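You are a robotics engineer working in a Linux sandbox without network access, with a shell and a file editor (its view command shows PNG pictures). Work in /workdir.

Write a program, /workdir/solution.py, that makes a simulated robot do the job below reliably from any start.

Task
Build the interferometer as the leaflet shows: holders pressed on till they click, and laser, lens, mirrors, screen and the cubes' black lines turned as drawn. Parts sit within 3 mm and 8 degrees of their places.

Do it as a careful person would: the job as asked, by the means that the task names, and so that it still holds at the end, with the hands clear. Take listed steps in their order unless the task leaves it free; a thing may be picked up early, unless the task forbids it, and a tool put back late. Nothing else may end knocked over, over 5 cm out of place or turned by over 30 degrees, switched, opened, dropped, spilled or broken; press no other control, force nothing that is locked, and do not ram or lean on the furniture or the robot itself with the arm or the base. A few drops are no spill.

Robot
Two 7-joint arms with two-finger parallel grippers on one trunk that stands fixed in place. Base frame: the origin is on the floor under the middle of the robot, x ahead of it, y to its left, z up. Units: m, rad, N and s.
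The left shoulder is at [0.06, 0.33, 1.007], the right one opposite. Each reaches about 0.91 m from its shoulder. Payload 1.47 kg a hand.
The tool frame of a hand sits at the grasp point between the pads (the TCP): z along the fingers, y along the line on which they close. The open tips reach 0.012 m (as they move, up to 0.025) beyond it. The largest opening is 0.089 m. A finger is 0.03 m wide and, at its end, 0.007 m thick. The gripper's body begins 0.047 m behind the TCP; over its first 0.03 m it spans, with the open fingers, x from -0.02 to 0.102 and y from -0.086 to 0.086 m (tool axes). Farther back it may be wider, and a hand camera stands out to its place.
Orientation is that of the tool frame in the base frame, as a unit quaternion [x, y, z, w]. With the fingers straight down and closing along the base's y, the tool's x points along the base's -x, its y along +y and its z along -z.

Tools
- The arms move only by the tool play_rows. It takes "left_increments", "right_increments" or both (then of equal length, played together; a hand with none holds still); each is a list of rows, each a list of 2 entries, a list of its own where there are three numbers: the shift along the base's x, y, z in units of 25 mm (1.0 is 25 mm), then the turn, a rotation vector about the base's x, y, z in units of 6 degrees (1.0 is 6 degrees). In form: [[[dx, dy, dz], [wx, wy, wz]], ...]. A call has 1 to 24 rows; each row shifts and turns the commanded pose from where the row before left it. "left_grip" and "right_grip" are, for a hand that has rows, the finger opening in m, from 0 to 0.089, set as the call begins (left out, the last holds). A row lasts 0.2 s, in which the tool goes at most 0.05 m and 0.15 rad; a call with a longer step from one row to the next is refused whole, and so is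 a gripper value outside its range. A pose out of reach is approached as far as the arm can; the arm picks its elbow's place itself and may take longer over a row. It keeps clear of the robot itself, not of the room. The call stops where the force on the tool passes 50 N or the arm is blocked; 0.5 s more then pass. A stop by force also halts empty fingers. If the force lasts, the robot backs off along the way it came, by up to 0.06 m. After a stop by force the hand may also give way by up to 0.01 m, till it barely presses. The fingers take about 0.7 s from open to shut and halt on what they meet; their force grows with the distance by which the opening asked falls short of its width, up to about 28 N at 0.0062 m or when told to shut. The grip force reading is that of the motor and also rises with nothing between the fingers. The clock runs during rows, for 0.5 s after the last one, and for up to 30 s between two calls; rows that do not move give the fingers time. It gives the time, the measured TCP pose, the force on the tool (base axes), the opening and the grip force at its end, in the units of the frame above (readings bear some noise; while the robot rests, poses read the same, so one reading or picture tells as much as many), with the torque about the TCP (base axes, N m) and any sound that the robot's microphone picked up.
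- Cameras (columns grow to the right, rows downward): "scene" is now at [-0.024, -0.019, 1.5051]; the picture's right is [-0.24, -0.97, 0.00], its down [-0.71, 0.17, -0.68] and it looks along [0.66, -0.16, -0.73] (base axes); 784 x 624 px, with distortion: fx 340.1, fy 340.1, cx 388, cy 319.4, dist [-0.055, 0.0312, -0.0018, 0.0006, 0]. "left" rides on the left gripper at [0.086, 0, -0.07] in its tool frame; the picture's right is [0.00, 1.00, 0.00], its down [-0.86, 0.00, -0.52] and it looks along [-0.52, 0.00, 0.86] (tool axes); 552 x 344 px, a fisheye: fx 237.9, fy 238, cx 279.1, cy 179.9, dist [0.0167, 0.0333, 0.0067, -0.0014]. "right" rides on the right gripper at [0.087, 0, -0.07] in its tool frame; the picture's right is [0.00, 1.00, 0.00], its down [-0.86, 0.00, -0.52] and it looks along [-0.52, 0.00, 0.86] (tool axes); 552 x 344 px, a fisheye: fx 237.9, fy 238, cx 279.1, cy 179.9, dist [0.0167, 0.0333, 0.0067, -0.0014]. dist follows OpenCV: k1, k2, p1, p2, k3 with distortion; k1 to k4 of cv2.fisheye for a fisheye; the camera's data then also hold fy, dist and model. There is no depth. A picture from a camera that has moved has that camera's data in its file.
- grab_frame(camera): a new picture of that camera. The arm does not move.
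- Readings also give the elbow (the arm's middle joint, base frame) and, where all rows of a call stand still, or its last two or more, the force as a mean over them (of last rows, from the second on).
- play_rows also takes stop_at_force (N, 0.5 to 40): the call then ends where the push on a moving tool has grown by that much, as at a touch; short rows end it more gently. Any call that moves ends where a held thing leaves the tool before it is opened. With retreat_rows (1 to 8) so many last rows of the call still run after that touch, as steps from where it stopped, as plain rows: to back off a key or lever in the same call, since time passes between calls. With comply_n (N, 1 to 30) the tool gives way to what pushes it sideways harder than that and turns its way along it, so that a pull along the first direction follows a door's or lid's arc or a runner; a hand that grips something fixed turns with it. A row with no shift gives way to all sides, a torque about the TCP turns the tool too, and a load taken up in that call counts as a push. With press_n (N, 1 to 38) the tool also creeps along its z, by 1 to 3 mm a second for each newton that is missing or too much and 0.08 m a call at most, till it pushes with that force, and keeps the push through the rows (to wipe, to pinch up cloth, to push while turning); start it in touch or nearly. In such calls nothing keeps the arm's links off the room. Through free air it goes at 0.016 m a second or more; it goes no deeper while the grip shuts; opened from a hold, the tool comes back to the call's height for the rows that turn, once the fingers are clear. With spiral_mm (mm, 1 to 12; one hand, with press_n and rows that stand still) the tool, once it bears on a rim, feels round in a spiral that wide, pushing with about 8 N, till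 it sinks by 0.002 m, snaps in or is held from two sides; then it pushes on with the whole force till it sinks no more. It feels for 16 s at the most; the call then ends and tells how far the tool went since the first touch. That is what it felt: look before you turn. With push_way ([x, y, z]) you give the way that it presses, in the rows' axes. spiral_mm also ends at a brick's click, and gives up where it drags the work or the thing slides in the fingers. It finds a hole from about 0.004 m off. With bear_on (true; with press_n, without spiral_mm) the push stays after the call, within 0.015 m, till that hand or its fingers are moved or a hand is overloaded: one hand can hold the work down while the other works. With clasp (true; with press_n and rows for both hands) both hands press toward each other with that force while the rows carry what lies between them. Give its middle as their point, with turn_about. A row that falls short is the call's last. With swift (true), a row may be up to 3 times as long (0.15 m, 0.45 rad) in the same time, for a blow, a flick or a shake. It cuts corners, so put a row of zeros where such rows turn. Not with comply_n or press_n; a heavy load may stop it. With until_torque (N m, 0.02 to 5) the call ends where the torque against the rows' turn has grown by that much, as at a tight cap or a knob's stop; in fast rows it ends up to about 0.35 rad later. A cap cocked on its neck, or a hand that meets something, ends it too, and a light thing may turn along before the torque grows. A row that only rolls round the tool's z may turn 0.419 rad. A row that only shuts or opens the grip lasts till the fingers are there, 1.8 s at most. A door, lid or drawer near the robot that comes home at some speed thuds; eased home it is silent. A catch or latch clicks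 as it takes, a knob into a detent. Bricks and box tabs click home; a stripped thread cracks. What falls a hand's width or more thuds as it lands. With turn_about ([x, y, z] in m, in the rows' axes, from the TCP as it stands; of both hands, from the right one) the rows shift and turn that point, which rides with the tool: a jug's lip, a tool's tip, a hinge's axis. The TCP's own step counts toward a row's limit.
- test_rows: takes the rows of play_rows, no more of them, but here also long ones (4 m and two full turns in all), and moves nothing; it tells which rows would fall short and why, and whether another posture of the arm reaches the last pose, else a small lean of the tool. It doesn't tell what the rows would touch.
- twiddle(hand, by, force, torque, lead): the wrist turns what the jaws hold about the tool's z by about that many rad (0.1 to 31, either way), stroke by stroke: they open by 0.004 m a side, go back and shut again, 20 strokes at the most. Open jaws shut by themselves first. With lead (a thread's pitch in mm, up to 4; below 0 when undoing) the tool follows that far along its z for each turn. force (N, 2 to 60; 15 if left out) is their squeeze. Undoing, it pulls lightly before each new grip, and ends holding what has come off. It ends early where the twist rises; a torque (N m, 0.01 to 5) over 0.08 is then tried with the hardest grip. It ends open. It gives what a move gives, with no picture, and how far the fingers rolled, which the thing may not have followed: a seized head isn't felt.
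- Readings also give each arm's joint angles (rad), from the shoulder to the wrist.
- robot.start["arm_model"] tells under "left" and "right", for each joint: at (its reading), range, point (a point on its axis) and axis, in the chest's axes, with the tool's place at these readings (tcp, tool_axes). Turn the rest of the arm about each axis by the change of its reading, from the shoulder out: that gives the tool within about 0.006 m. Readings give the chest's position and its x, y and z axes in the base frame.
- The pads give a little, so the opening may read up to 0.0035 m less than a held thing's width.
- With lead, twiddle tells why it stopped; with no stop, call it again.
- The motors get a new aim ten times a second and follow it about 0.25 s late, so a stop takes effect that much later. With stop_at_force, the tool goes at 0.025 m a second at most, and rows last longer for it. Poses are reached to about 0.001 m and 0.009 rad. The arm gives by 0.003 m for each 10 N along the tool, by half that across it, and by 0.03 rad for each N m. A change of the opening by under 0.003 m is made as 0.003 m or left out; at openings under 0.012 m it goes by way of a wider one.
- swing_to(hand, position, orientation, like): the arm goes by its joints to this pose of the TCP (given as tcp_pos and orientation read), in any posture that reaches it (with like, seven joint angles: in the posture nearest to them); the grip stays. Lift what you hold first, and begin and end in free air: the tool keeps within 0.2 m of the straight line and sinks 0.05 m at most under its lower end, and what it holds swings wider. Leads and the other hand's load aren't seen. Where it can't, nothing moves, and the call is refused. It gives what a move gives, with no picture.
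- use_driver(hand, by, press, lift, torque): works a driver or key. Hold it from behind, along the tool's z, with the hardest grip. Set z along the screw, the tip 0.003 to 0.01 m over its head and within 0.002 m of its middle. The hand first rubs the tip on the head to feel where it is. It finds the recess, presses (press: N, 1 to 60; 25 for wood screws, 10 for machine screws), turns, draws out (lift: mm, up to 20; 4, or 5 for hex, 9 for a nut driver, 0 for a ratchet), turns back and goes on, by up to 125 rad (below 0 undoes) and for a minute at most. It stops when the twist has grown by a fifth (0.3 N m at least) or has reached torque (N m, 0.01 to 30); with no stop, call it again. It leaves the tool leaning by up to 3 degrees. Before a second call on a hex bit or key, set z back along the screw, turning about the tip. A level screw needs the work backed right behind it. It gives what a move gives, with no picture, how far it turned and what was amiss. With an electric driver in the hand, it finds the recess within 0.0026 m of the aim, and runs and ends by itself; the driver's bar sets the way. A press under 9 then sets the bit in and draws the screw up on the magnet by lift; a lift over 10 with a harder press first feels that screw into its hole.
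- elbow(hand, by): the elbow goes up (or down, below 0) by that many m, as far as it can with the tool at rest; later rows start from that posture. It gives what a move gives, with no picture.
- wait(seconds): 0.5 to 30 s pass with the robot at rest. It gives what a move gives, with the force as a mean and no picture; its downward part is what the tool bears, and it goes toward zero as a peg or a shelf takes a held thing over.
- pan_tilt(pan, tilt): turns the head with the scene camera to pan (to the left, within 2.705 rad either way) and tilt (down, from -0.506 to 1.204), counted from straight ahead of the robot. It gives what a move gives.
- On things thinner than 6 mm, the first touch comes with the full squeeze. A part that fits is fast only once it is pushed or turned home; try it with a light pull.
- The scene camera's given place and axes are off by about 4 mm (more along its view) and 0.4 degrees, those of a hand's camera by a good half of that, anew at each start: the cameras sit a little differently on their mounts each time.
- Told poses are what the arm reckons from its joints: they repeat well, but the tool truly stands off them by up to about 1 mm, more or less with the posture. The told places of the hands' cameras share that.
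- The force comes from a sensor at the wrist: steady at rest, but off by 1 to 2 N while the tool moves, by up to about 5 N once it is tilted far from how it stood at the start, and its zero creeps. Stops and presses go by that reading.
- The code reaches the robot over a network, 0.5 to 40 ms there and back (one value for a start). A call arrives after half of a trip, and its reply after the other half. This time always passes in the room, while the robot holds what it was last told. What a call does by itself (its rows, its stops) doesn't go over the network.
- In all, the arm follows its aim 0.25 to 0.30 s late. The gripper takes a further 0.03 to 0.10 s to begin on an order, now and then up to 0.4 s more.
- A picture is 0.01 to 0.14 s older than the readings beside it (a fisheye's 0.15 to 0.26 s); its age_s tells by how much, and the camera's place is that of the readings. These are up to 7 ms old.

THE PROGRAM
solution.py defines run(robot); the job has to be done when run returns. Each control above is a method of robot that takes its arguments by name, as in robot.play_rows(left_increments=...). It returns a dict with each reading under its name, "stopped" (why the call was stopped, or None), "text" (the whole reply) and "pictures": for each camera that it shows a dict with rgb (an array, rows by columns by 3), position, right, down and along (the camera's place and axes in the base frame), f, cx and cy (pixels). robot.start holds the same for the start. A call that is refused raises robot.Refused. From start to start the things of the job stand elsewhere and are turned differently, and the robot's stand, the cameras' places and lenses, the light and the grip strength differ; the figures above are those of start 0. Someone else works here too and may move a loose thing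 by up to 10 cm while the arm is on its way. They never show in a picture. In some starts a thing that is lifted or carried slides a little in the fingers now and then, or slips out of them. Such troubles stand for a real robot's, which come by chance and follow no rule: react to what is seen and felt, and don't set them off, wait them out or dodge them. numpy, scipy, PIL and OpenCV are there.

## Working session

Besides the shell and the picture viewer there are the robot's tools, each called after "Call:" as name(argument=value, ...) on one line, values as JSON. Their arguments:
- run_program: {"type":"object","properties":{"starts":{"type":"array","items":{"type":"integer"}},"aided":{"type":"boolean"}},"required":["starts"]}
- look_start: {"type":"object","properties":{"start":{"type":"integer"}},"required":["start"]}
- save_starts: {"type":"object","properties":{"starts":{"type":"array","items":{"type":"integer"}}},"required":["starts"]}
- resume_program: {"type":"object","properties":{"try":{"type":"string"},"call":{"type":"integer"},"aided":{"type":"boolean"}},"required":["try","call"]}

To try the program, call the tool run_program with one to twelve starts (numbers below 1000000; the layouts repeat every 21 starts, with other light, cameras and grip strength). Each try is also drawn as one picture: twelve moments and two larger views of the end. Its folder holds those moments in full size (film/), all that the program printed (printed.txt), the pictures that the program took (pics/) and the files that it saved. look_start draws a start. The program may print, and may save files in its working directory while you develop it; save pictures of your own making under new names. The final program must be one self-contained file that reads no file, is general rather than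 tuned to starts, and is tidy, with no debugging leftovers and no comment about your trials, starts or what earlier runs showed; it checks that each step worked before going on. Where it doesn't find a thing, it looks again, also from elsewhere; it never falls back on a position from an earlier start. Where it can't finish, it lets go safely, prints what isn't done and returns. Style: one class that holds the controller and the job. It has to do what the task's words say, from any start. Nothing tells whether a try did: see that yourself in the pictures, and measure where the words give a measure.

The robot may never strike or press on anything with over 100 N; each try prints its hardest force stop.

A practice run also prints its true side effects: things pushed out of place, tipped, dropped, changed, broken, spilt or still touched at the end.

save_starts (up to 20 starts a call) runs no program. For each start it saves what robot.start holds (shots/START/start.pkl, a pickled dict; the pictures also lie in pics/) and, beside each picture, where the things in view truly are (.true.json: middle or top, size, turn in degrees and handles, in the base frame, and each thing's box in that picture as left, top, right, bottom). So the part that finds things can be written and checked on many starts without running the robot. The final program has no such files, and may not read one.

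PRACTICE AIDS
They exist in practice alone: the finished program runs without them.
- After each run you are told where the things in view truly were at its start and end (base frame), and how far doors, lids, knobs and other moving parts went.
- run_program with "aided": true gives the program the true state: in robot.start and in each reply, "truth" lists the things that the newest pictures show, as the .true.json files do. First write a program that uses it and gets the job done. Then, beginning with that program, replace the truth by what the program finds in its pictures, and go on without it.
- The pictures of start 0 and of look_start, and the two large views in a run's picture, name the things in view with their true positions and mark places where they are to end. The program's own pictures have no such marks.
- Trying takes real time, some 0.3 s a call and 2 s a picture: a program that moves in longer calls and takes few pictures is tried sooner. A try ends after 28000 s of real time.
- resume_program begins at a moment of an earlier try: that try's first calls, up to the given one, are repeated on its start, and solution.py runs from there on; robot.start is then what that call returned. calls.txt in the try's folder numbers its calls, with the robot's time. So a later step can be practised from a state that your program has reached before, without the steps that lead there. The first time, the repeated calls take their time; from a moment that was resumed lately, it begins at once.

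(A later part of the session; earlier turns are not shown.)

View /workdir/v/sheet.png

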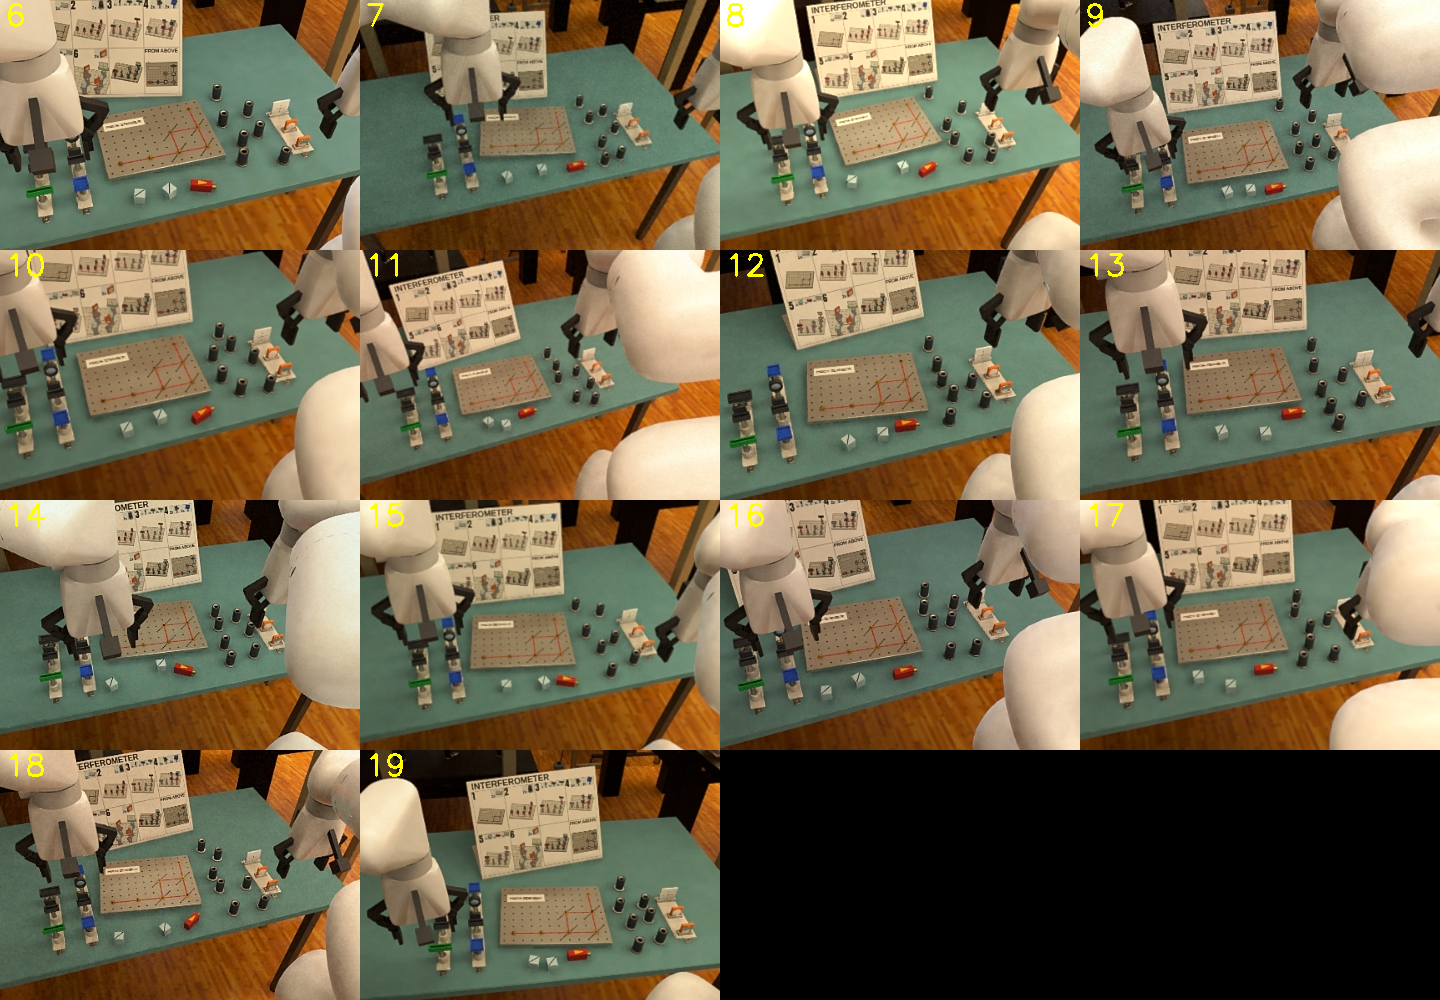

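```bash
cd /workdir; cat > base.py <<'E'
import numpy as np, cv2, pickle, json
from scipy.spatial.transform import Rotation as Rot

def rays(pic, uv):
    uv=np.asarray(uv,float).reshape(-1,1,2)
    K=np.array([[pic['f'],0,pic['cx']],[0,pic.get('fy',pic['f']),pic['cy']],[0,0,1]])
    D=np.asarray(pic['dist'],float)
    if pic['model']=='fisheye':
        x=(uv[:,0,0]-K[0,2])/K[0,0]; y=(uv[:,0,1]-K[1,2])/K[1,1]
        rd=np.hypot(x,y)+1e-12; t=rd.copy()
        for _ in range(10):
            t2=t*t
            t=t-(t*(1+t2*(D[0]+t2*(D[1]+t2*(D[2]+t2*D[3]))))-rd)/(1+t2*(3*D[0]+t2*(5*D[1]+t2*(7*D[2]+t2*9*D[3]))))
        d=np.stack([np.sin(t)*x/rd,np.sin(t)*y/rd,np.cos(t)],1)
    else:
        n=cv2.undistortPoints(uv,K,D).reshape(-1,2)
        d=np.c_[n,np.ones(len(n))]; d/=np.linalg.norm(d,axis=1)[:,None]
    return d@np.array([pic['right'],pic['down'],pic['along']])
def onplane(pic,uv,z):
    d=rays(pic,uv); p=np.asarray(pic['position'])
    return p+d*((z-p[2])/d[:,2])[:,None]
def project(pic,P):
    P=np.asarray(P,float); sh=P.shape[:-1]
    c=(P.reshape(-1,3)-pic['position'])@np.array([pic['right'],pic['down'],pic['along']]).T
    D=pic['dist']
    if pic['model']=='fisheye':
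        r=np.hypot(c[:,0],c[:,1])+1e-12; t=np.arctan2(r,c[:,2]); t2=t*t
        s=t*(1+t2*(D[0]+t2*(D[1]+t2*(D[2]+t2*D[3]))))/r
        x,y=c[:,0]*s,c[:,1]*s
    else:
        a,b=c[:,0]/c[:,2],c[:,1]/c[:,2]; r2=a*a+b*b
        k=1+r2*(D[0]+r2*(D[1]+r2*D[4]))
        x=a*k+2*D[2]*a*b+D[3]*(r2+2*a*a); y=b*k+D[2]*(r2+2*b*b)+2*D[3]*a*b
    return np.stack([x*pic['f']+pic['cx'],y*pic.get('fy',pic['f'])+pic['cy']],1).reshape(sh+(2,))
def loadpic(path):
    p=json.load(open(path[:-4]+'.json'))
    p={k:(np.array(v) if isinstance(v,list) else v) for k,v in p.items()}
    p['rgb']=cv2.imread(path)[:,:,::-1].copy()
    return p
DOWN=Rot.from_quat([0,1,0,0])
def down(yaw=0,pitch=0):
    """yaw deg about z; pitch>0 tips the fingers forward"""
    return Rot.from_euler('z',yaw,degrees=True)*Rot.from_euler('y',-pitch,degrees=True)*DOWN
class Ctl:
    def __init__(s,robot):
        s.r=robot; s.last=robot.start
        s.cmd={h:(np.array(robot.start[h+'_tcp_pos']),Rot.from_quat(robot.start[h+'_orientation'])) for h in('left','right')}
    def pose(s,h):
        return np.array(s.last[h+'_tcp_pos']),Rot.from_quat(s.last[h+'_orientation'])
    def rows(s,h,p,R,step=.04,n=None):
        p0,R0=s.pose(h)
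        d=np.asarray(p)-p0; w=(R*R0.inv()).as_rotvec()
        n=n or int(max(1,np.ceil(np.linalg.norm(d)/step),np.ceil(np.linalg.norm(w)/.14)))
        return [[list(d/n/.025),list(w/n/np.radians(6))]]*n
    def move(s,h,p,R=None,grip=None,step=.04,**kw):
        if R is None: R=s.pose(h)[1]
        rows=s.rows(h,p,R,step)
        while rows:
            a={h+'_increments':rows[:24]}; rows=rows[24:]
            if grip is not None: a[h+'_grip']=grip
            s.last=s.r.play_rows(**a,**kw)
            if s.last['stopped']: break
        q,Q=s.pose(h)
        print(h,'->',np.round(p,4),'err mm',np.round((q-p)*1e3,1),'deg',np.round(np.degrees((Q*R.inv()).as_rotvec()),2),'F',s.last[h+'_force'],'w',s.last[h+'_width'],s.last['stopped'],'q',s.last[h+'_joint angles'],'pics',list(s.last.get('pictures',{})))
        return s.last
E
python3 -c "
from base import *
for s,uv in ((0,[(472,262)]),(19,[(230+481-360,170+925-750),(230+603-360,170+909-750)])):
    p=loadpic(f'shots/{s}/pics/000_scene.png'); print(onplane(p,uv,.74))
"
cat base.py > solution.py; cat >> solution.py <<'E'
def run(robot):
    c=Ctl(robot)
    r=c.move('left',[.45,.3,1.1],down())
    print(r['text']); print(r.keys())
    robot.grab_frame(camera='scene')
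    r=robot.pan_tilt(pan=-.25,tilt=.65); print(r['text'])
    robot.grab_frame(camera='scene')
    c.move('right',[.6,-.25,1.0],down(0,20))
    r=robot.grab_frame(camera='right'); print(r['text'],r.keys())
    c.move('right',[.72,-.25,.95],down(0,35))
    robot.grab_frame(camera='right')
E
```

```text
[[ 0.86934032 -0.55225721  0.74      ]]
[[ 0.67120409 -0.15251169  0.74      ]
 [ 0.61530605 -0.51463838  0.74      ]]
```

Call:
run_program(starts=[0])

```text
start 0: the program ran to its end; ended at 9 s after 8 calls; force stops 0; side effects: none; picture: runs/002_start0/film.png
truly, at the start (base frame, m): breadboard middle [0.693, -0.217, 0.752], turned -93.0 degrees; laser cradle middle [0.728, 0.07, 0.773], turned -92.0 degrees; lens post middle [0.725, -0.02, 0.785], turned -92.0 degrees; cube table middle [0.581, -0.016, 0.773], turned -92.0 degrees; kinematic mount middle [0.663, -0.019, 0.783], turned -92.0 degrees; kinematic mount middle [0.666, 0.071, 0.783], turned -92.0 degrees; cube table middle [0.797, -0.023, 0.773], turned -92.0 degrees; screen clip middle [0.584, 0.074, 0.775], turned -92.0 degrees; laser module middle [0.534, -0.364, 0.752], turned -71.0 degrees; beam splitter cube middle [0.548, -0.116, 0.752], turned -84.0 degrees; mirror slide middle [0.579, -0.583, 0.763], turned -92.0 degrees; beam splitter cube middle [0.542, -0.288, 0.752], turned -84.0 degrees; mirror slide middle [0.644, -0.585, 0.763], turned -92.0 degrees; viewing screen middle [0.709, -0.587, 0.77], turned -92.0 degrees; click-on post holder middle [0.547, -0.431, 0.761], turned -79.0 degrees; click-on post holder middle [0.605, -0.407, 0.761], turned -75.0 degrees
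truly, at the end (base frame, m): breadboard middle [0.693, -0.217, 0.752], turned -93.0 degrees; laser cradle middle [0.728, 0.07, 0.773], turned -92.0 degrees; lens post middle [0.725, -0.02, 0.785], turned -92.0 degrees; cube table middle [0.581, -0.016, 0.773], turned -92.0 degrees; kinematic mount middle [0.663, -0.019, 0.783], turned -92.0 degrees; kinematic mount middle [0.666, 0.071, 0.783], turned -92.0 degrees; cube table middle [0.797, -0.023, 0.773], turned -92.0 degrees; screen clip middle [0.584, 0.074, 0.775], turned -92.0 degrees; laser module middle [0.534, -0.364, 0.752], turned -71.0 degrees; beam splitter cube middle [0.548, -0.116, 0.752], turned -84.0 degrees; mirror slide middle [0.579, -0.583, 0.763], turned -92.0 degrees; beam splitter cube middle [0.542, -0.288, 0.752], turned -84.0 degrees; mirror slide middle [0.644, -0.585, 0.763], turned -92.0 degrees; viewing screen middle [0.709, -0.587, 0.77], turned -92.0 degrees; click-on post holder middle [0.547, -0.431, 0.761], turned -79.0 degrees; click-on post holder middle [0.605, -0.407, 0.761], turned -75.0 degrees
0.1] deg [-0.23  0.   -0.11] F [-0.2, 0.0, 0.1] w 0.0889 None q [0.471, -0.309, -0.328, 1.955, -0.096, 1.478, -2.976] pics []
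time_s: 2.6
left_tcp_pos: [0.4502, 0.3003, 1.1001]
left_orientation: [0.001, 1.0, -0.002, 0.0]
left_force: [-0.2, 0.0, 0.1]
left_torque: [0.0, -0.02, 0.0]
left_width: 0.0889
left_grip_force: 0.1
left_joint angles: [0.471, -0.309, -0.328, 1.955, -0.096, 1.478, -2.976]
left_elbow: [0.031, 0.364, 1.3009]
right_tcp_pos: [0.3482, -0.4154, 0.9873]
right_orientation: [-0.001, 1.0, 0.004, -0.002]
right_force: [-0.1, -0.2, 0.0]
right_torque: [0.02, -0.02, 0.0]
right_width: 0.0889
right_grip_force: 0.1
right_joint angles: [-1.117, -0.785, 0.648, 2.496, 0.456, 1.349, 2.403]
right_elbow: [0.011, -0.157, 1.2439]
left joints allow a turn about the tool's z of: [0.175, -6.283]
chest position: [-0.0001, 0.0001, 1.007]
chest axes: [[1.0, 0.0001, 0.0], [-0.0001, 1.0, 0.0], [0.0, 0.0, 1.0]]
head pan, tilt: [-0.239, 0.824]
dict_keys(['stopped', 'text', 'time_s', 'left_tcp_pos', 'left_orientation', 'left_force', 'left_torque', 'left_width', 'left_grip_force', 'left_joint angles', 'left_elbow', 'right_tcp_pos', 'right_orientation', 'right_force', 'right_torque', 'right_width', 'right_grip_force', 'right_joint angles', 'right_elbow', "left joints allow a turn about the tool's z of", 'chest position', 'chest axes', 'head pan, tilt', 'pictures'])
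time_s: 3.8
left_tcp_pos: [0.4503, 0.2999, 1.1]
left_orientation: [0.001, 1.0, 0.0, 0.0]
left_force: [-0.1, 0.1, 0.0]
left_torque: [0.0, -0.02, 0.0]
left_width: 0.0889
left_grip_force: 0.1
left_joint angles: [0.473, -0.307, -0.326, 1.955, -0.098, 1.48, -2.974]
left_elbow: [0.031, 0.364, 1.3009]
right_tcp_pos: [0.3481, -0.4153, 0.9873]
right_orientation: [-0.001, 1.0, 0.004, -0.001]
right_force: [0.1, -0.1, 0.1]
right_torque: [0.01, 0.01, 0.0]
right_width: 0.0889
right_grip_force: 0.1
right_joint angles: [-1.117, -0.785, 0.648, 2.496, 0.456, 1.349, 2.403]
right_elbow: [0.011, -0.157, 1.2439]
chest position: [-0.0001, 0.0001, 1.007]
chest axes: [[1.0, 0.0, 0.0], [0.0, 1.0, 0.0], [0.0, 0.0, 1.0]]
head pan, tilt: [-0.248, 0.649]
right -> [ 0.6  -0.25  1.  ] err mm [ 0.  -0.5 -0.4] deg [-0.07 -0.15 -0.25] F [1.3, -0.2, 0.1] w 0.0889 None q [-1.496, -0.487, 1.494, 2.035, 0.62, 0.857, 2.876] pics []
taken dict_keys(['stopped', 'text', 'taken', 'pictures'])
right -> [ 0.72 -0.25  0.95] err mm [0.4 0.8 0.1] deg [ 0.04 -0.02  0.25] F [2.4, 0.2, -0.9] w 0.0889 None q [-2.056, -0.649, 2.059, 1.838, 0.969, 0.49, 2.651] pics []
```

```bash
cd /workdir; ls -R runs/002_start0; cat runs/002_start0/calls.txt
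```

```text
runs/002_start0:
calls.txt
film
film.png
pics
printed.txt
solution.py

runs/002_start0/film:
00_0s.png
01_0s.png
02_3s.png
03_3s.png
04_3s.png
05_4s.png
06_4s.png
07_9s.png
08_9s.png
09_9s.png
10_9s.png
11_9s.png

runs/002_start0/pics:
000_left.json
000_left.png
000_right.json
000_right.png
000_scene.json
000_scene.png
002_scene.json
002_scene.png
004_scene.json
004_scene.png
006_right.json
006_right.png
009_right.json
009_right.png
1 2.6 s play_rows
2 2.6 s grab_frame
3 3.8 s pan_tilt
4 3.8 s grab_frame
5 6.8 s play_rows
6 6.8 s grab_frame
7 8.9 s play_rows
8 8.9 s grab_frame
```

View /workdir/runs/002_start0/film.png

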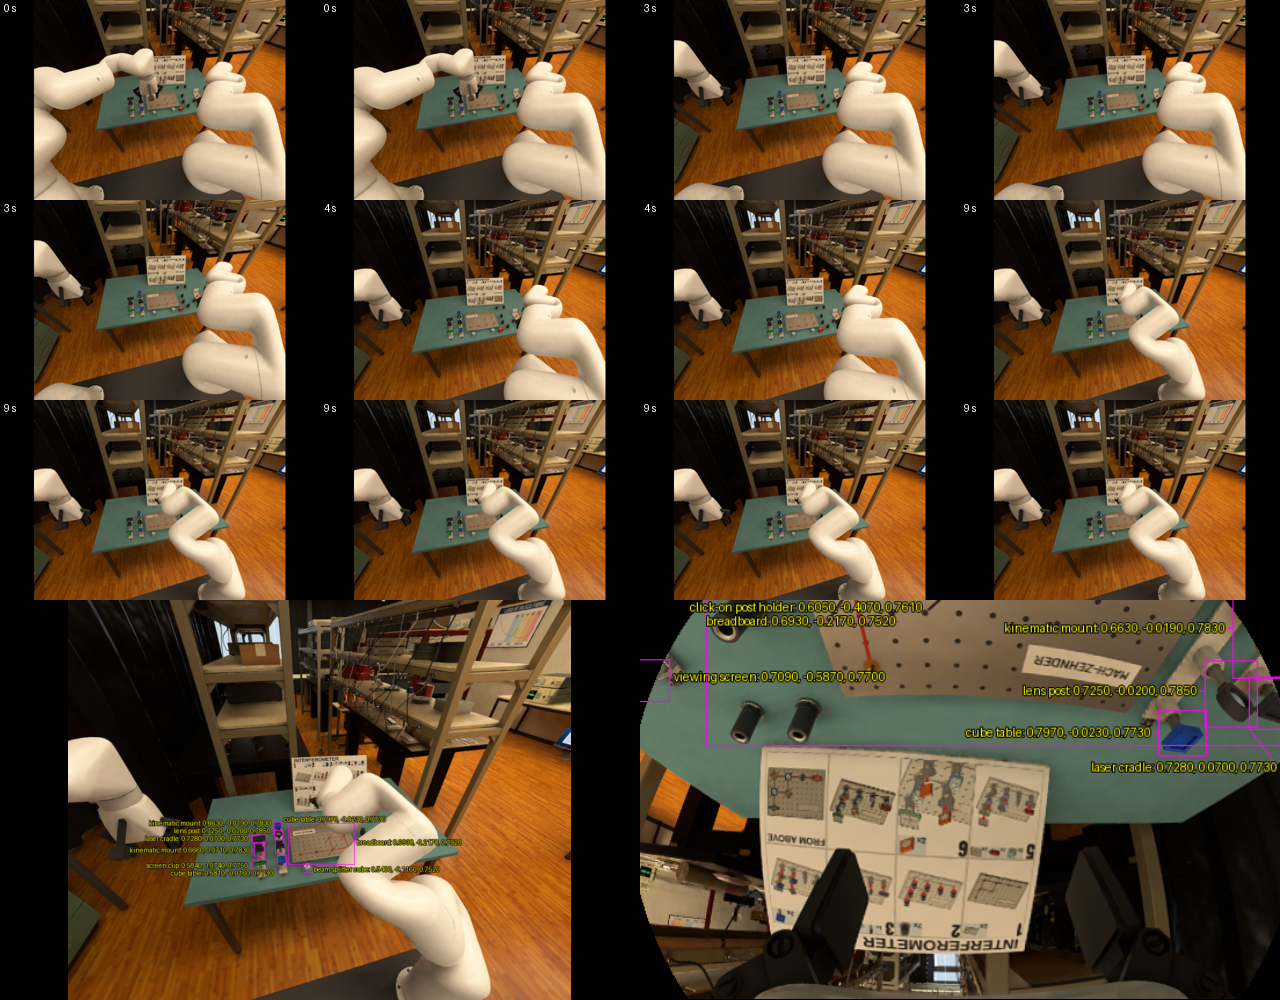

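```bash
cd /workdir; python3 -c "
from base import *
a=loadpic('runs/002_start0/pics/009_right.png'); b=loadpic('runs/002_start0/pics/002_scene.png')
cv2.imwrite('v/a.png',np.hstack([cv2.resize(a['rgb'][:,:,::-1],None,fx=2,fy=2),cv2.resize(b['rgb'][150:322,330:490,::-1],None,fx=4,fy=4)]))
"
```

```text
(no output)
```

View /workdir/v/a.png

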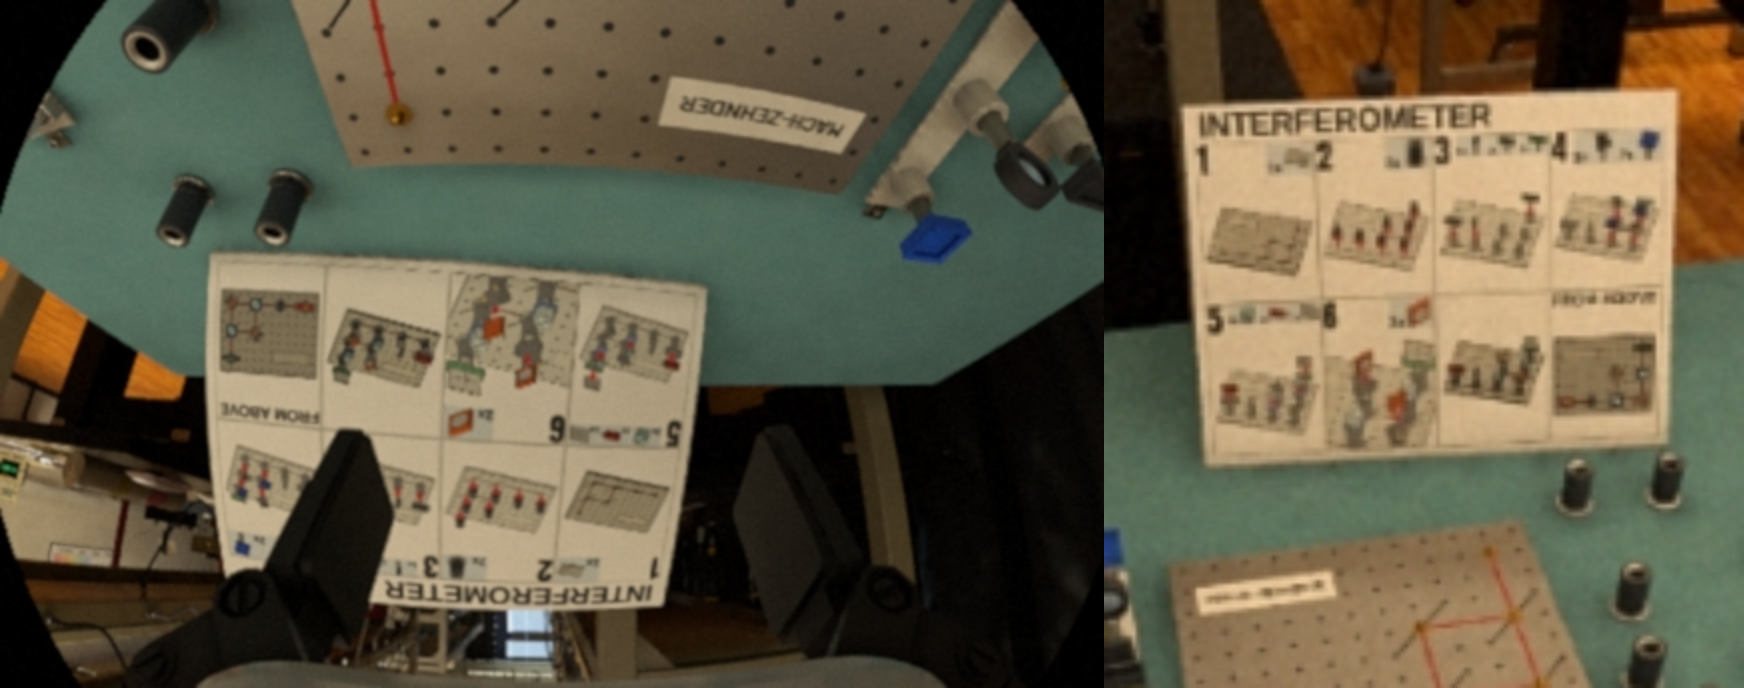

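```bash
cd /workdir; cat >> base.py <<'E'
def tri(obs):
    A=np.zeros((3,3));b=np.zeros(3)
    for pic,uv in obs:
        d=rays(pic,uv)[0]; M=np.eye(3)-np.outer(d,d); A+=M; b+=M@pic['position']
    return np.linalg.solve(A,b)
E
python3 -c "
from base import *
a=loadpic('runs/002_start0/pics/009_right.png'); b=loadpic('runs/002_start0/pics/002_scene.png')
f=lambda x,y:((x-1104)/4+330,y/4+150)
for u,v in (((707,287),(1204,465)),((211,253),(1668,443)),((665,605),(1180,104))):
    print(tri([(a,(u[0]/2,u[1]/2)),(b,f(*v))]))
"
```

```text
[ 0.92080288 -0.12942948  0.75793454]
[ 0.89363376 -0.56080364  0.72681835]
[ 1.07530292 -0.15035655  1.00874063]
```

```bash
cd /workdir; python3 -c "
from base import *
p=loadpic(f'shots/19/pics/000_scene.png'); print(onplane(p,[(351,298),(473,280)],.742))
"
cat base.py > solution.py; cat >> solution.py <<'E'
def run(robot):
    c=Ctl(robot)
    r=c.move('left',[.45,.3,1.1],down())
    a,b=onplane(robot.start['pictures']['scene'],[(351,298),(473,280)],.742)
    ex=(b-a)/np.linalg.norm(b-a); fw=np.cross([0,0,1],ex)
    up=fw*.5+np.array([0,0,.866]); n=np.cross(ex,up)
    print(a,b,ex,up,n)
    zt=fw; xt=np.array([0,0,1.]); R=Rot.from_matrix(np.c_[xt,np.cross(zt,xt),zt])
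    first=True
    for v,dist in ((.21,.17),(.075,.17)):
        for u in ((.055,.157,.26,.365) if v>.1 else (.365,.26,.157,.055)):
            cam=a+ex*u+up*v+n*dist+up*.015
            tcp=cam+zt*.07-xt*.086
            tcp[2]=max(tcp[2],.85)
            if first:
                c.move('right',[.45,-.5,1.05],down())
                c.last=robot.swing_to(hand='right',position=list(tcp-fw*.2+[0,0,.1]),orientation=list(R.as_quat())); first=False
            c.move('right',tcp,R)
            robot.wait(seconds=.5)
            robot.grab_frame(camera='right')
E
```

```text
[[ 0.87002581 -0.204738    0.742     ]
 [ 0.82659131 -0.62912939  0.742     ]]
```

Call:
run_program(starts=[19])

```text
start 19: the program ran to its end; ended at 27 s after 27 calls; force stops 0; side effects: none; picture: runs/003_start19/film.png
truly, at the start (base frame, m): breadboard middle [0.638, -0.353, 0.752], turned -108.0 degrees; laser cradle middle [0.721, -0.056, 0.773], turned -102.0 degrees; lens post middle [0.702, -0.144, 0.785], turned -102.0 degrees; cube table middle [0.561, -0.114, 0.773], turned -102.0 degrees; kinematic mount middle [0.641, -0.131, 0.783], turned -102.0 degrees; kinematic mount middle [0.66, -0.043, 0.783], turned -102.0 degrees; cube table middle [0.772, -0.159, 0.773], turned -102.0 degrees; screen clip middle [0.58, -0.026, 0.775], turned -102.0 degrees; laser module middle [0.479, -0.36, 0.752], turned -102.0 degrees; beam splitter cube middle [0.494, -0.242, 0.752], turned -120.0 degrees; mirror slide middle [0.457, -0.671, 0.763], turned -102.0 degrees; beam splitter cube middle [0.475, -0.282, 0.752], turned -99.0 degrees; mirror slide middle [0.52, -0.685, 0.763], turned -102.0 degrees; viewing screen middle [0.584, -0.699, 0.77], turned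 -102.0 degrees; click-on post holder middle [0.452, -0.517, 0.761], turned -99.0 degrees; click-on post holder middle [0.528, -0.545, 0.761], turned -110.0 degrees
truly, at the end (base frame, m): breadboard middle [0.638, -0.353, 0.752], turned -108.0 degrees; laser cradle middle [0.721, -0.056, 0.773], turned -102.0 degrees; lens post middle [0.702, -0.144, 0.785], turned -102.0 degrees; cube table middle [0.561, -0.114, 0.773], turned -102.0 degrees; kinematic mount middle [0.641, -0.131, 0.783], turned -102.0 degrees; kinematic mount middle [0.66, -0.043, 0.783], turned -102.0 degrees; cube table middle [0.772, -0.159, 0.773], turned -102.0 degrees; screen clip middle [0.58, -0.026, 0.775], turned -102.0 degrees; laser module middle [0.479, -0.36, 0.752], turned -102.0 degrees; beam splitter cube middle [0.494, -0.242, 0.752], turned -120.0 degrees; mirror slide middle [0.457, -0.671, 0.763], turned -102.0 degrees; beam splitter cube middle [0.475, -0.282, 0.752], turned -99.0 degrees; mirror slide middle [0.52, -0.685, 0.763], turned -102.0 degrees; viewing screen middle [0.584, -0.699, 0.77], turned -102.0 degrees; click-on post holder middle [0.452, -0.517, 0.761], turned -99.0 degrees; click-on post holder middle [0.528, -0.545, 0.761], turned -110.0 degrees
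left -> [0.45 0.3  1.1 ] err mm [ 0.5  0.5 -0.5] deg [-0.11  0.    0.  ] F [0.2, 0.0, 0.1] w 0.0887 None q [0.201, -0.29, -0.106, 1.958, -0.028, 1.473, -3.039] pics []
[ 0.87002581 -0.204738    0.742     ] [ 0.82659131 -0.62912939  0.742     ] [-0.10181354 -0.9948035   0.        ] [ 0.49740175 -0.05090677  0.866     ] [-0.86149983  0.08817053  0.5       ]
right -> [ 0.45 -0.5   1.05] err mm [-0.1  0.3 -0.5] deg [-0.11  0.11  0.23] F [0.5, 0.1, 0.6] w 0.0887 None q [-0.929, -0.208, 0.469, 1.998, 0.093, 1.332, 2.648] pics []
right -> [ 0.8995 -0.263   0.9359] err mm [-0.1  0.3  0.7] deg [0.   0.   0.01] F [0.3, 1.1, 0.2] w 0.0887 None q [-0.325, 1.073, 0.695, 1.258, -2.948, 0.742, 2.396] pics []
right -> [ 0.8891 -0.3645  0.9359] err mm [ 0.5 -0.2 -0.3] deg [ 0.16 -0.01  0.01] F [-0.2, 0.4, 0.5] w 0.0887 None q [-0.222, 0.911, 0.274, 1.312, -3.061, 0.648, 2.866] pics []
right -> [ 0.8787 -0.467   0.9359] err mm [ 7.7 68.7  0.1] deg [ 0.    0.   -1.13] F [-0.4, 0.0, 0.3] w 0.0887 None q [-0.087, 0.887, 0.019, 1.314, -3.065, 0.632, 3.067] pics []
right -> [ 0.868  -0.5714  0.9359] err mm [ 1.750e+01  1.652e+02 -1.000e-01] deg [ 0.    0.   -1.61] F [-0.4, 0.4, 0.2] w 0.0887 None q [-0.098, 0.887, 0.019, 1.316, -3.061, 0.63, 3.063] pics []
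right -> [ 0.8008 -0.5646  0.85  ] err mm [ 76.8 143.8  78. ] deg [-0.23  0.17 -2.67] F [-0.3, 0.2, 0.7] w 0.0887 None q [-0.112, 0.874, 0.014, 1.36, -3.065, 0.663, 3.065] pics []
right -> [ 0.8115 -0.4601  0.85  ] err mm [59.  36.6 69.3] deg [-0.32  0.18 -3.24] F [0.0, 0.4, 0.2] w 0.0887 None q [-0.113, 0.866, 0.012, 1.405, -3.058, 0.7, 3.063] pics []
right -> [ 0.822  -0.3576  0.85  ] err mm [-0.5 -0.3  0.3] deg [0.   0.   0.01] F [-0.6, 0.7, 0.5] w 0.0887 None q [-0.061, 0.85, 0.054, 1.677, -3.047, 0.962, 3.044] pics []
right -> [ 0.8324 -0.2562  0.85  ] err mm [ 0.1 -0.4 -0.9] deg [0.   0.   0.01] F [-0.1, 0.5, 0.4] w 0.0887 None q [0.054, 0.902, 0.126, 1.593, -2.857, 0.963, 2.871] pics []
```

```bash
cd /workdir; sed -i 's/orientation=list(R.as_quat())); first/orientation=list(R.as_quat()),like=[0,.6,0,1.7,0,-.7,0]); first/' solution.py; ls runs/003_start19/pics; cat > mont.py <<'E'
import sys,cv2,numpy as np
out,sc,cols=sys.argv[1],float(sys.argv[2]),int(sys.argv[3])
ims=[]
for f in sys.argv[4:]:
    im=cv2.imread(f); im=cv2.resize(im,None,fx=sc,fy=sc,interpolation=cv2.INTER_CUBIC if sc>=1 else cv2.INTER_AREA)
    cv2.putText(im,f.split('/')[-1],(5,15),0,.5,(0,255,255),1); ims.append(im)
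H=max(i.shape[0] for i in ims);W=max(i.shape[1] for i in ims)
ims=[np.pad(i,((0,H-i.shape[0]),(0,W-i.shape[1]),(0,0))) for i in ims]
while len(ims)%cols: ims.append(ims[0]*0)
cv2.imwrite(out,np.vstack([np.hstack(ims[i:i+cols]) for i in range(0,len(ims),cols)]))
E
```

```text
000_left.json
000_left.png
000_right.json
000_right.png
000_scene.json
000_scene.png
007_right.json
007_right.png
011_right.json
011_right.png
014_right.json
014_right.png
017_right.json
017_right.png
021_right.json
021_right.png
024_right.json
024_right.png
027_right.json
027_right.png
031_right.json
031_right.png
```

Call:
run_program(starts=[19])

```text
start 19: the program ran to its end; ended at 31 s after 27 calls; force stops 0; side effects: none; picture: runs/004_start19/film.png
truly, at the start (base frame, m): breadboard middle [0.638, -0.353, 0.752], turned -108.0 degrees; laser cradle middle [0.721, -0.056, 0.773], turned -102.0 degrees; lens post middle [0.702, -0.144, 0.785], turned -102.0 degrees; cube table middle [0.561, -0.114, 0.773], turned -102.0 degrees; kinematic mount middle [0.641, -0.131, 0.783], turned -102.0 degrees; kinematic mount middle [0.66, -0.043, 0.783], turned -102.0 degrees; cube table middle [0.772, -0.159, 0.773], turned -102.0 degrees; screen clip middle [0.58, -0.026, 0.775], turned -102.0 degrees; laser module middle [0.479, -0.36, 0.752], turned -102.0 degrees; beam splitter cube middle [0.494, -0.242, 0.752], turned -120.0 degrees; mirror slide middle [0.457, -0.671, 0.763], turned -102.0 degrees; beam splitter cube middle [0.475, -0.282, 0.752], turned -99.0 degrees; mirror slide middle [0.52, -0.685, 0.763], turned -102.0 degrees; viewing screen middle [0.584, -0.699, 0.77], turned -102.0 degrees; click-on post holder middle [0.452, -0.517, 0.761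], turned -99.0 degrees; click-on post holder middle [0.528, -0.545, 0.761], turned -110.0 degrees
truly, at the end (base frame, m): breadboard middle [0.639, -0.35, 0.752], turned -108.0 degrees; laser cradle middle [0.721, -0.056, 0.773], turned -102.0 degrees; lens post middle [0.702, -0.144, 0.785], turned -102.0 degrees; cube table middle [0.561, -0.114, 0.773], turned -102.0 degrees; kinematic mount middle [0.641, -0.131, 0.783], turned -102.0 degrees; kinematic mount middle [0.66, -0.043, 0.783], turned -102.0 degrees; cube table middle [0.772, -0.159, 0.773], turned -102.0 degrees; screen clip middle [0.58, -0.026, 0.775], turned -102.0 degrees; laser module middle [0.479, -0.36, 0.752], turned -102.0 degrees; beam splitter cube middle [0.494, -0.242, 0.752], turned -120.0 degrees; mirror slide middle [0.457, -0.671, 0.763], turned -102.0 degrees; beam splitter cube middle [0.475, -0.282, 0.752], turned -99.0 degrees; mirror slide middle [0.52, -0.685, 0.763], turned -102.0 degrees; viewing screen middle [0.584, -0.699, 0.77], turned -102.0 degrees; click-on post holder middle [0.452, -0.517, 0.761], turned -99.0 degrees; click-on post holder middle [0.51, -0.501, 0.761], turned -41.0 degrees
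left -> [0.45 0.3  1.1 ] err mm [0.2 0.4 0. ] deg [-0.11 -0.11  0.  ] F [0.2, 0.2, 0.4] w 0.0887 None q [0.201, -0.291, -0.105, 1.958, -0.028, 1.473, -3.039] pics []
[ 0.87002581 -0.204738    0.742     ] [ 0.82659131 -0.62912939  0.742     ] [-0.10181354 -0.9948035   0.        ] [ 0.49740175 -0.05090677  0.866     ] [-0.86149983  0.08817053  0.5       ]
right -> [ 0.45 -0.5   1.05] err mm [-0.8 -0.5 -0.2] deg [0.   0.   0.23] F [-0.1, 0.0, 0.4] w 0.0887 None q [-0.93, -0.208, 0.466, 1.998, 0.096, 1.33, 2.644] pics []
right -> [ 0.8995 -0.263   0.9359] err mm [ 0.2  0.4 -0.1] deg [-0.07  0.17  0.09] F [-0.5, 0.1, 0.4] w 0.0887 None q [0.674, 1.777, -1.656, 1.257, 0.182, -0.473, 1.611] pics []
right -> [ 0.8891 -0.3645  0.9359] err mm [-0.4 -0.5  0. ] deg [-0.15  0.25  0.17] F [-0.5, 0.3, 0.7] w 0.0887 None q [0.517, 1.792, -1.676, 1.293, 0.187, -0.663, 1.634] pics []
right -> [ 0.8787 -0.467   0.9359] err mm [ 0.2 -0.8  0.6] deg [ 0.06 -0.33 -0.4 ] F [-0.2, 0.1, 0.6] w 0.0887 None q [0.286, 1.775, -1.655, 1.183, 0.23, -0.78, 1.566] pics []
right -> [ 0.868  -0.5714  0.9359] err mm [ 0.8  1.3 -0.7] deg [ 0.25  0.15 -0.08] F [-0.1, 0.2, 0.7] w 0.0887 None q [-0.052, 1.766, -1.723, 0.869, 0.253, -0.806, 1.562] pics []
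right -> [ 0.8008 -0.5646  0.85  ] err mm [ 1.5  1.2 10.1] deg [-0.76 -0.53  0.41] F [-0.5, 0.5, 0.2] w 0.0887 None q [0.145, 1.836, -1.442, 1.258, 0.339, -1.068, 1.325] pics []
right -> [ 0.8115 -0.4601  0.85  ] err mm [ -1.2 -50.2  18.4] deg [-1.1  -0.92  0.09] F [0.9, 0.0, -0.3] w 0.0887 stopped in row 3 (right hand): the arm was blocked (hand on something outside); the commanded pose is now the measured one q [0.302, 1.756, -1.332, 1.389, 0.319, -1.054, 1.237] pics []
right -> [ 0.822  -0.3576  0.85  ] err mm [ -10.2 -127.5   18.7] deg [-1.51 -0.9  -0.16] F [-0.3, 0.6, 0.1] w 0.0887 stopped in row 3 (right hand): the arm was blocked (hand on something outside); the commanded pose is now the measured one q [0.379, 1.759, -1.33, 1.442, 0.346, -1.028, 1.229] pics []
right -> [ 0.8324 -0.2562  0.85  ] err mm [ -0.9 -15.4   3.1] deg [-0.65 -0.05  0.33] F [0.3, 0.6, 0.3] w 0.0887 stopped in row 6 (right hand): the arm was blocked; the commanded pose is now the measured one q [0.827, 1.772, -1.276, 1.503, 0.574, -0.696, 1.073] pics []
```

```bash
cd /workdir; ls runs/004_start19/pics/*right.png; cat > leaf.py <<'E'
from base import *
import glob
fs=sorted(glob.glob('runs/004_start19/pics/*right.png'))[1:]
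ims=[cv2.resize(cv2.imread(f)[:300,130:430],None,fx=2.6,fy=2.6,interpolation=cv2.INTER_CUBIC) for f in fs]
cv2.imwrite('v/l1.png',np.vstack([np.hstack(ims[:2]),np.hstack(ims[2:4])]))
cv2.imwrite('v/l2.png',np.vstack([np.hstack([ims[7],ims[6]]),np.hstack([ims[5],ims[4]])]))
E
python3 leaf.py
```

```text
runs/004_start19/pics/000_right.png
runs/004_start19/pics/008_right.png
runs/004_start19/pics/012_right.png
runs/004_start19/pics/015_right.png
runs/004_start19/pics/019_right.png
runs/004_start19/pics/022_right.png
runs/004_start19/pics/025_right.png
runs/004_start19/pics/029_right.png
runs/004_start19/pics/032_right.png
```

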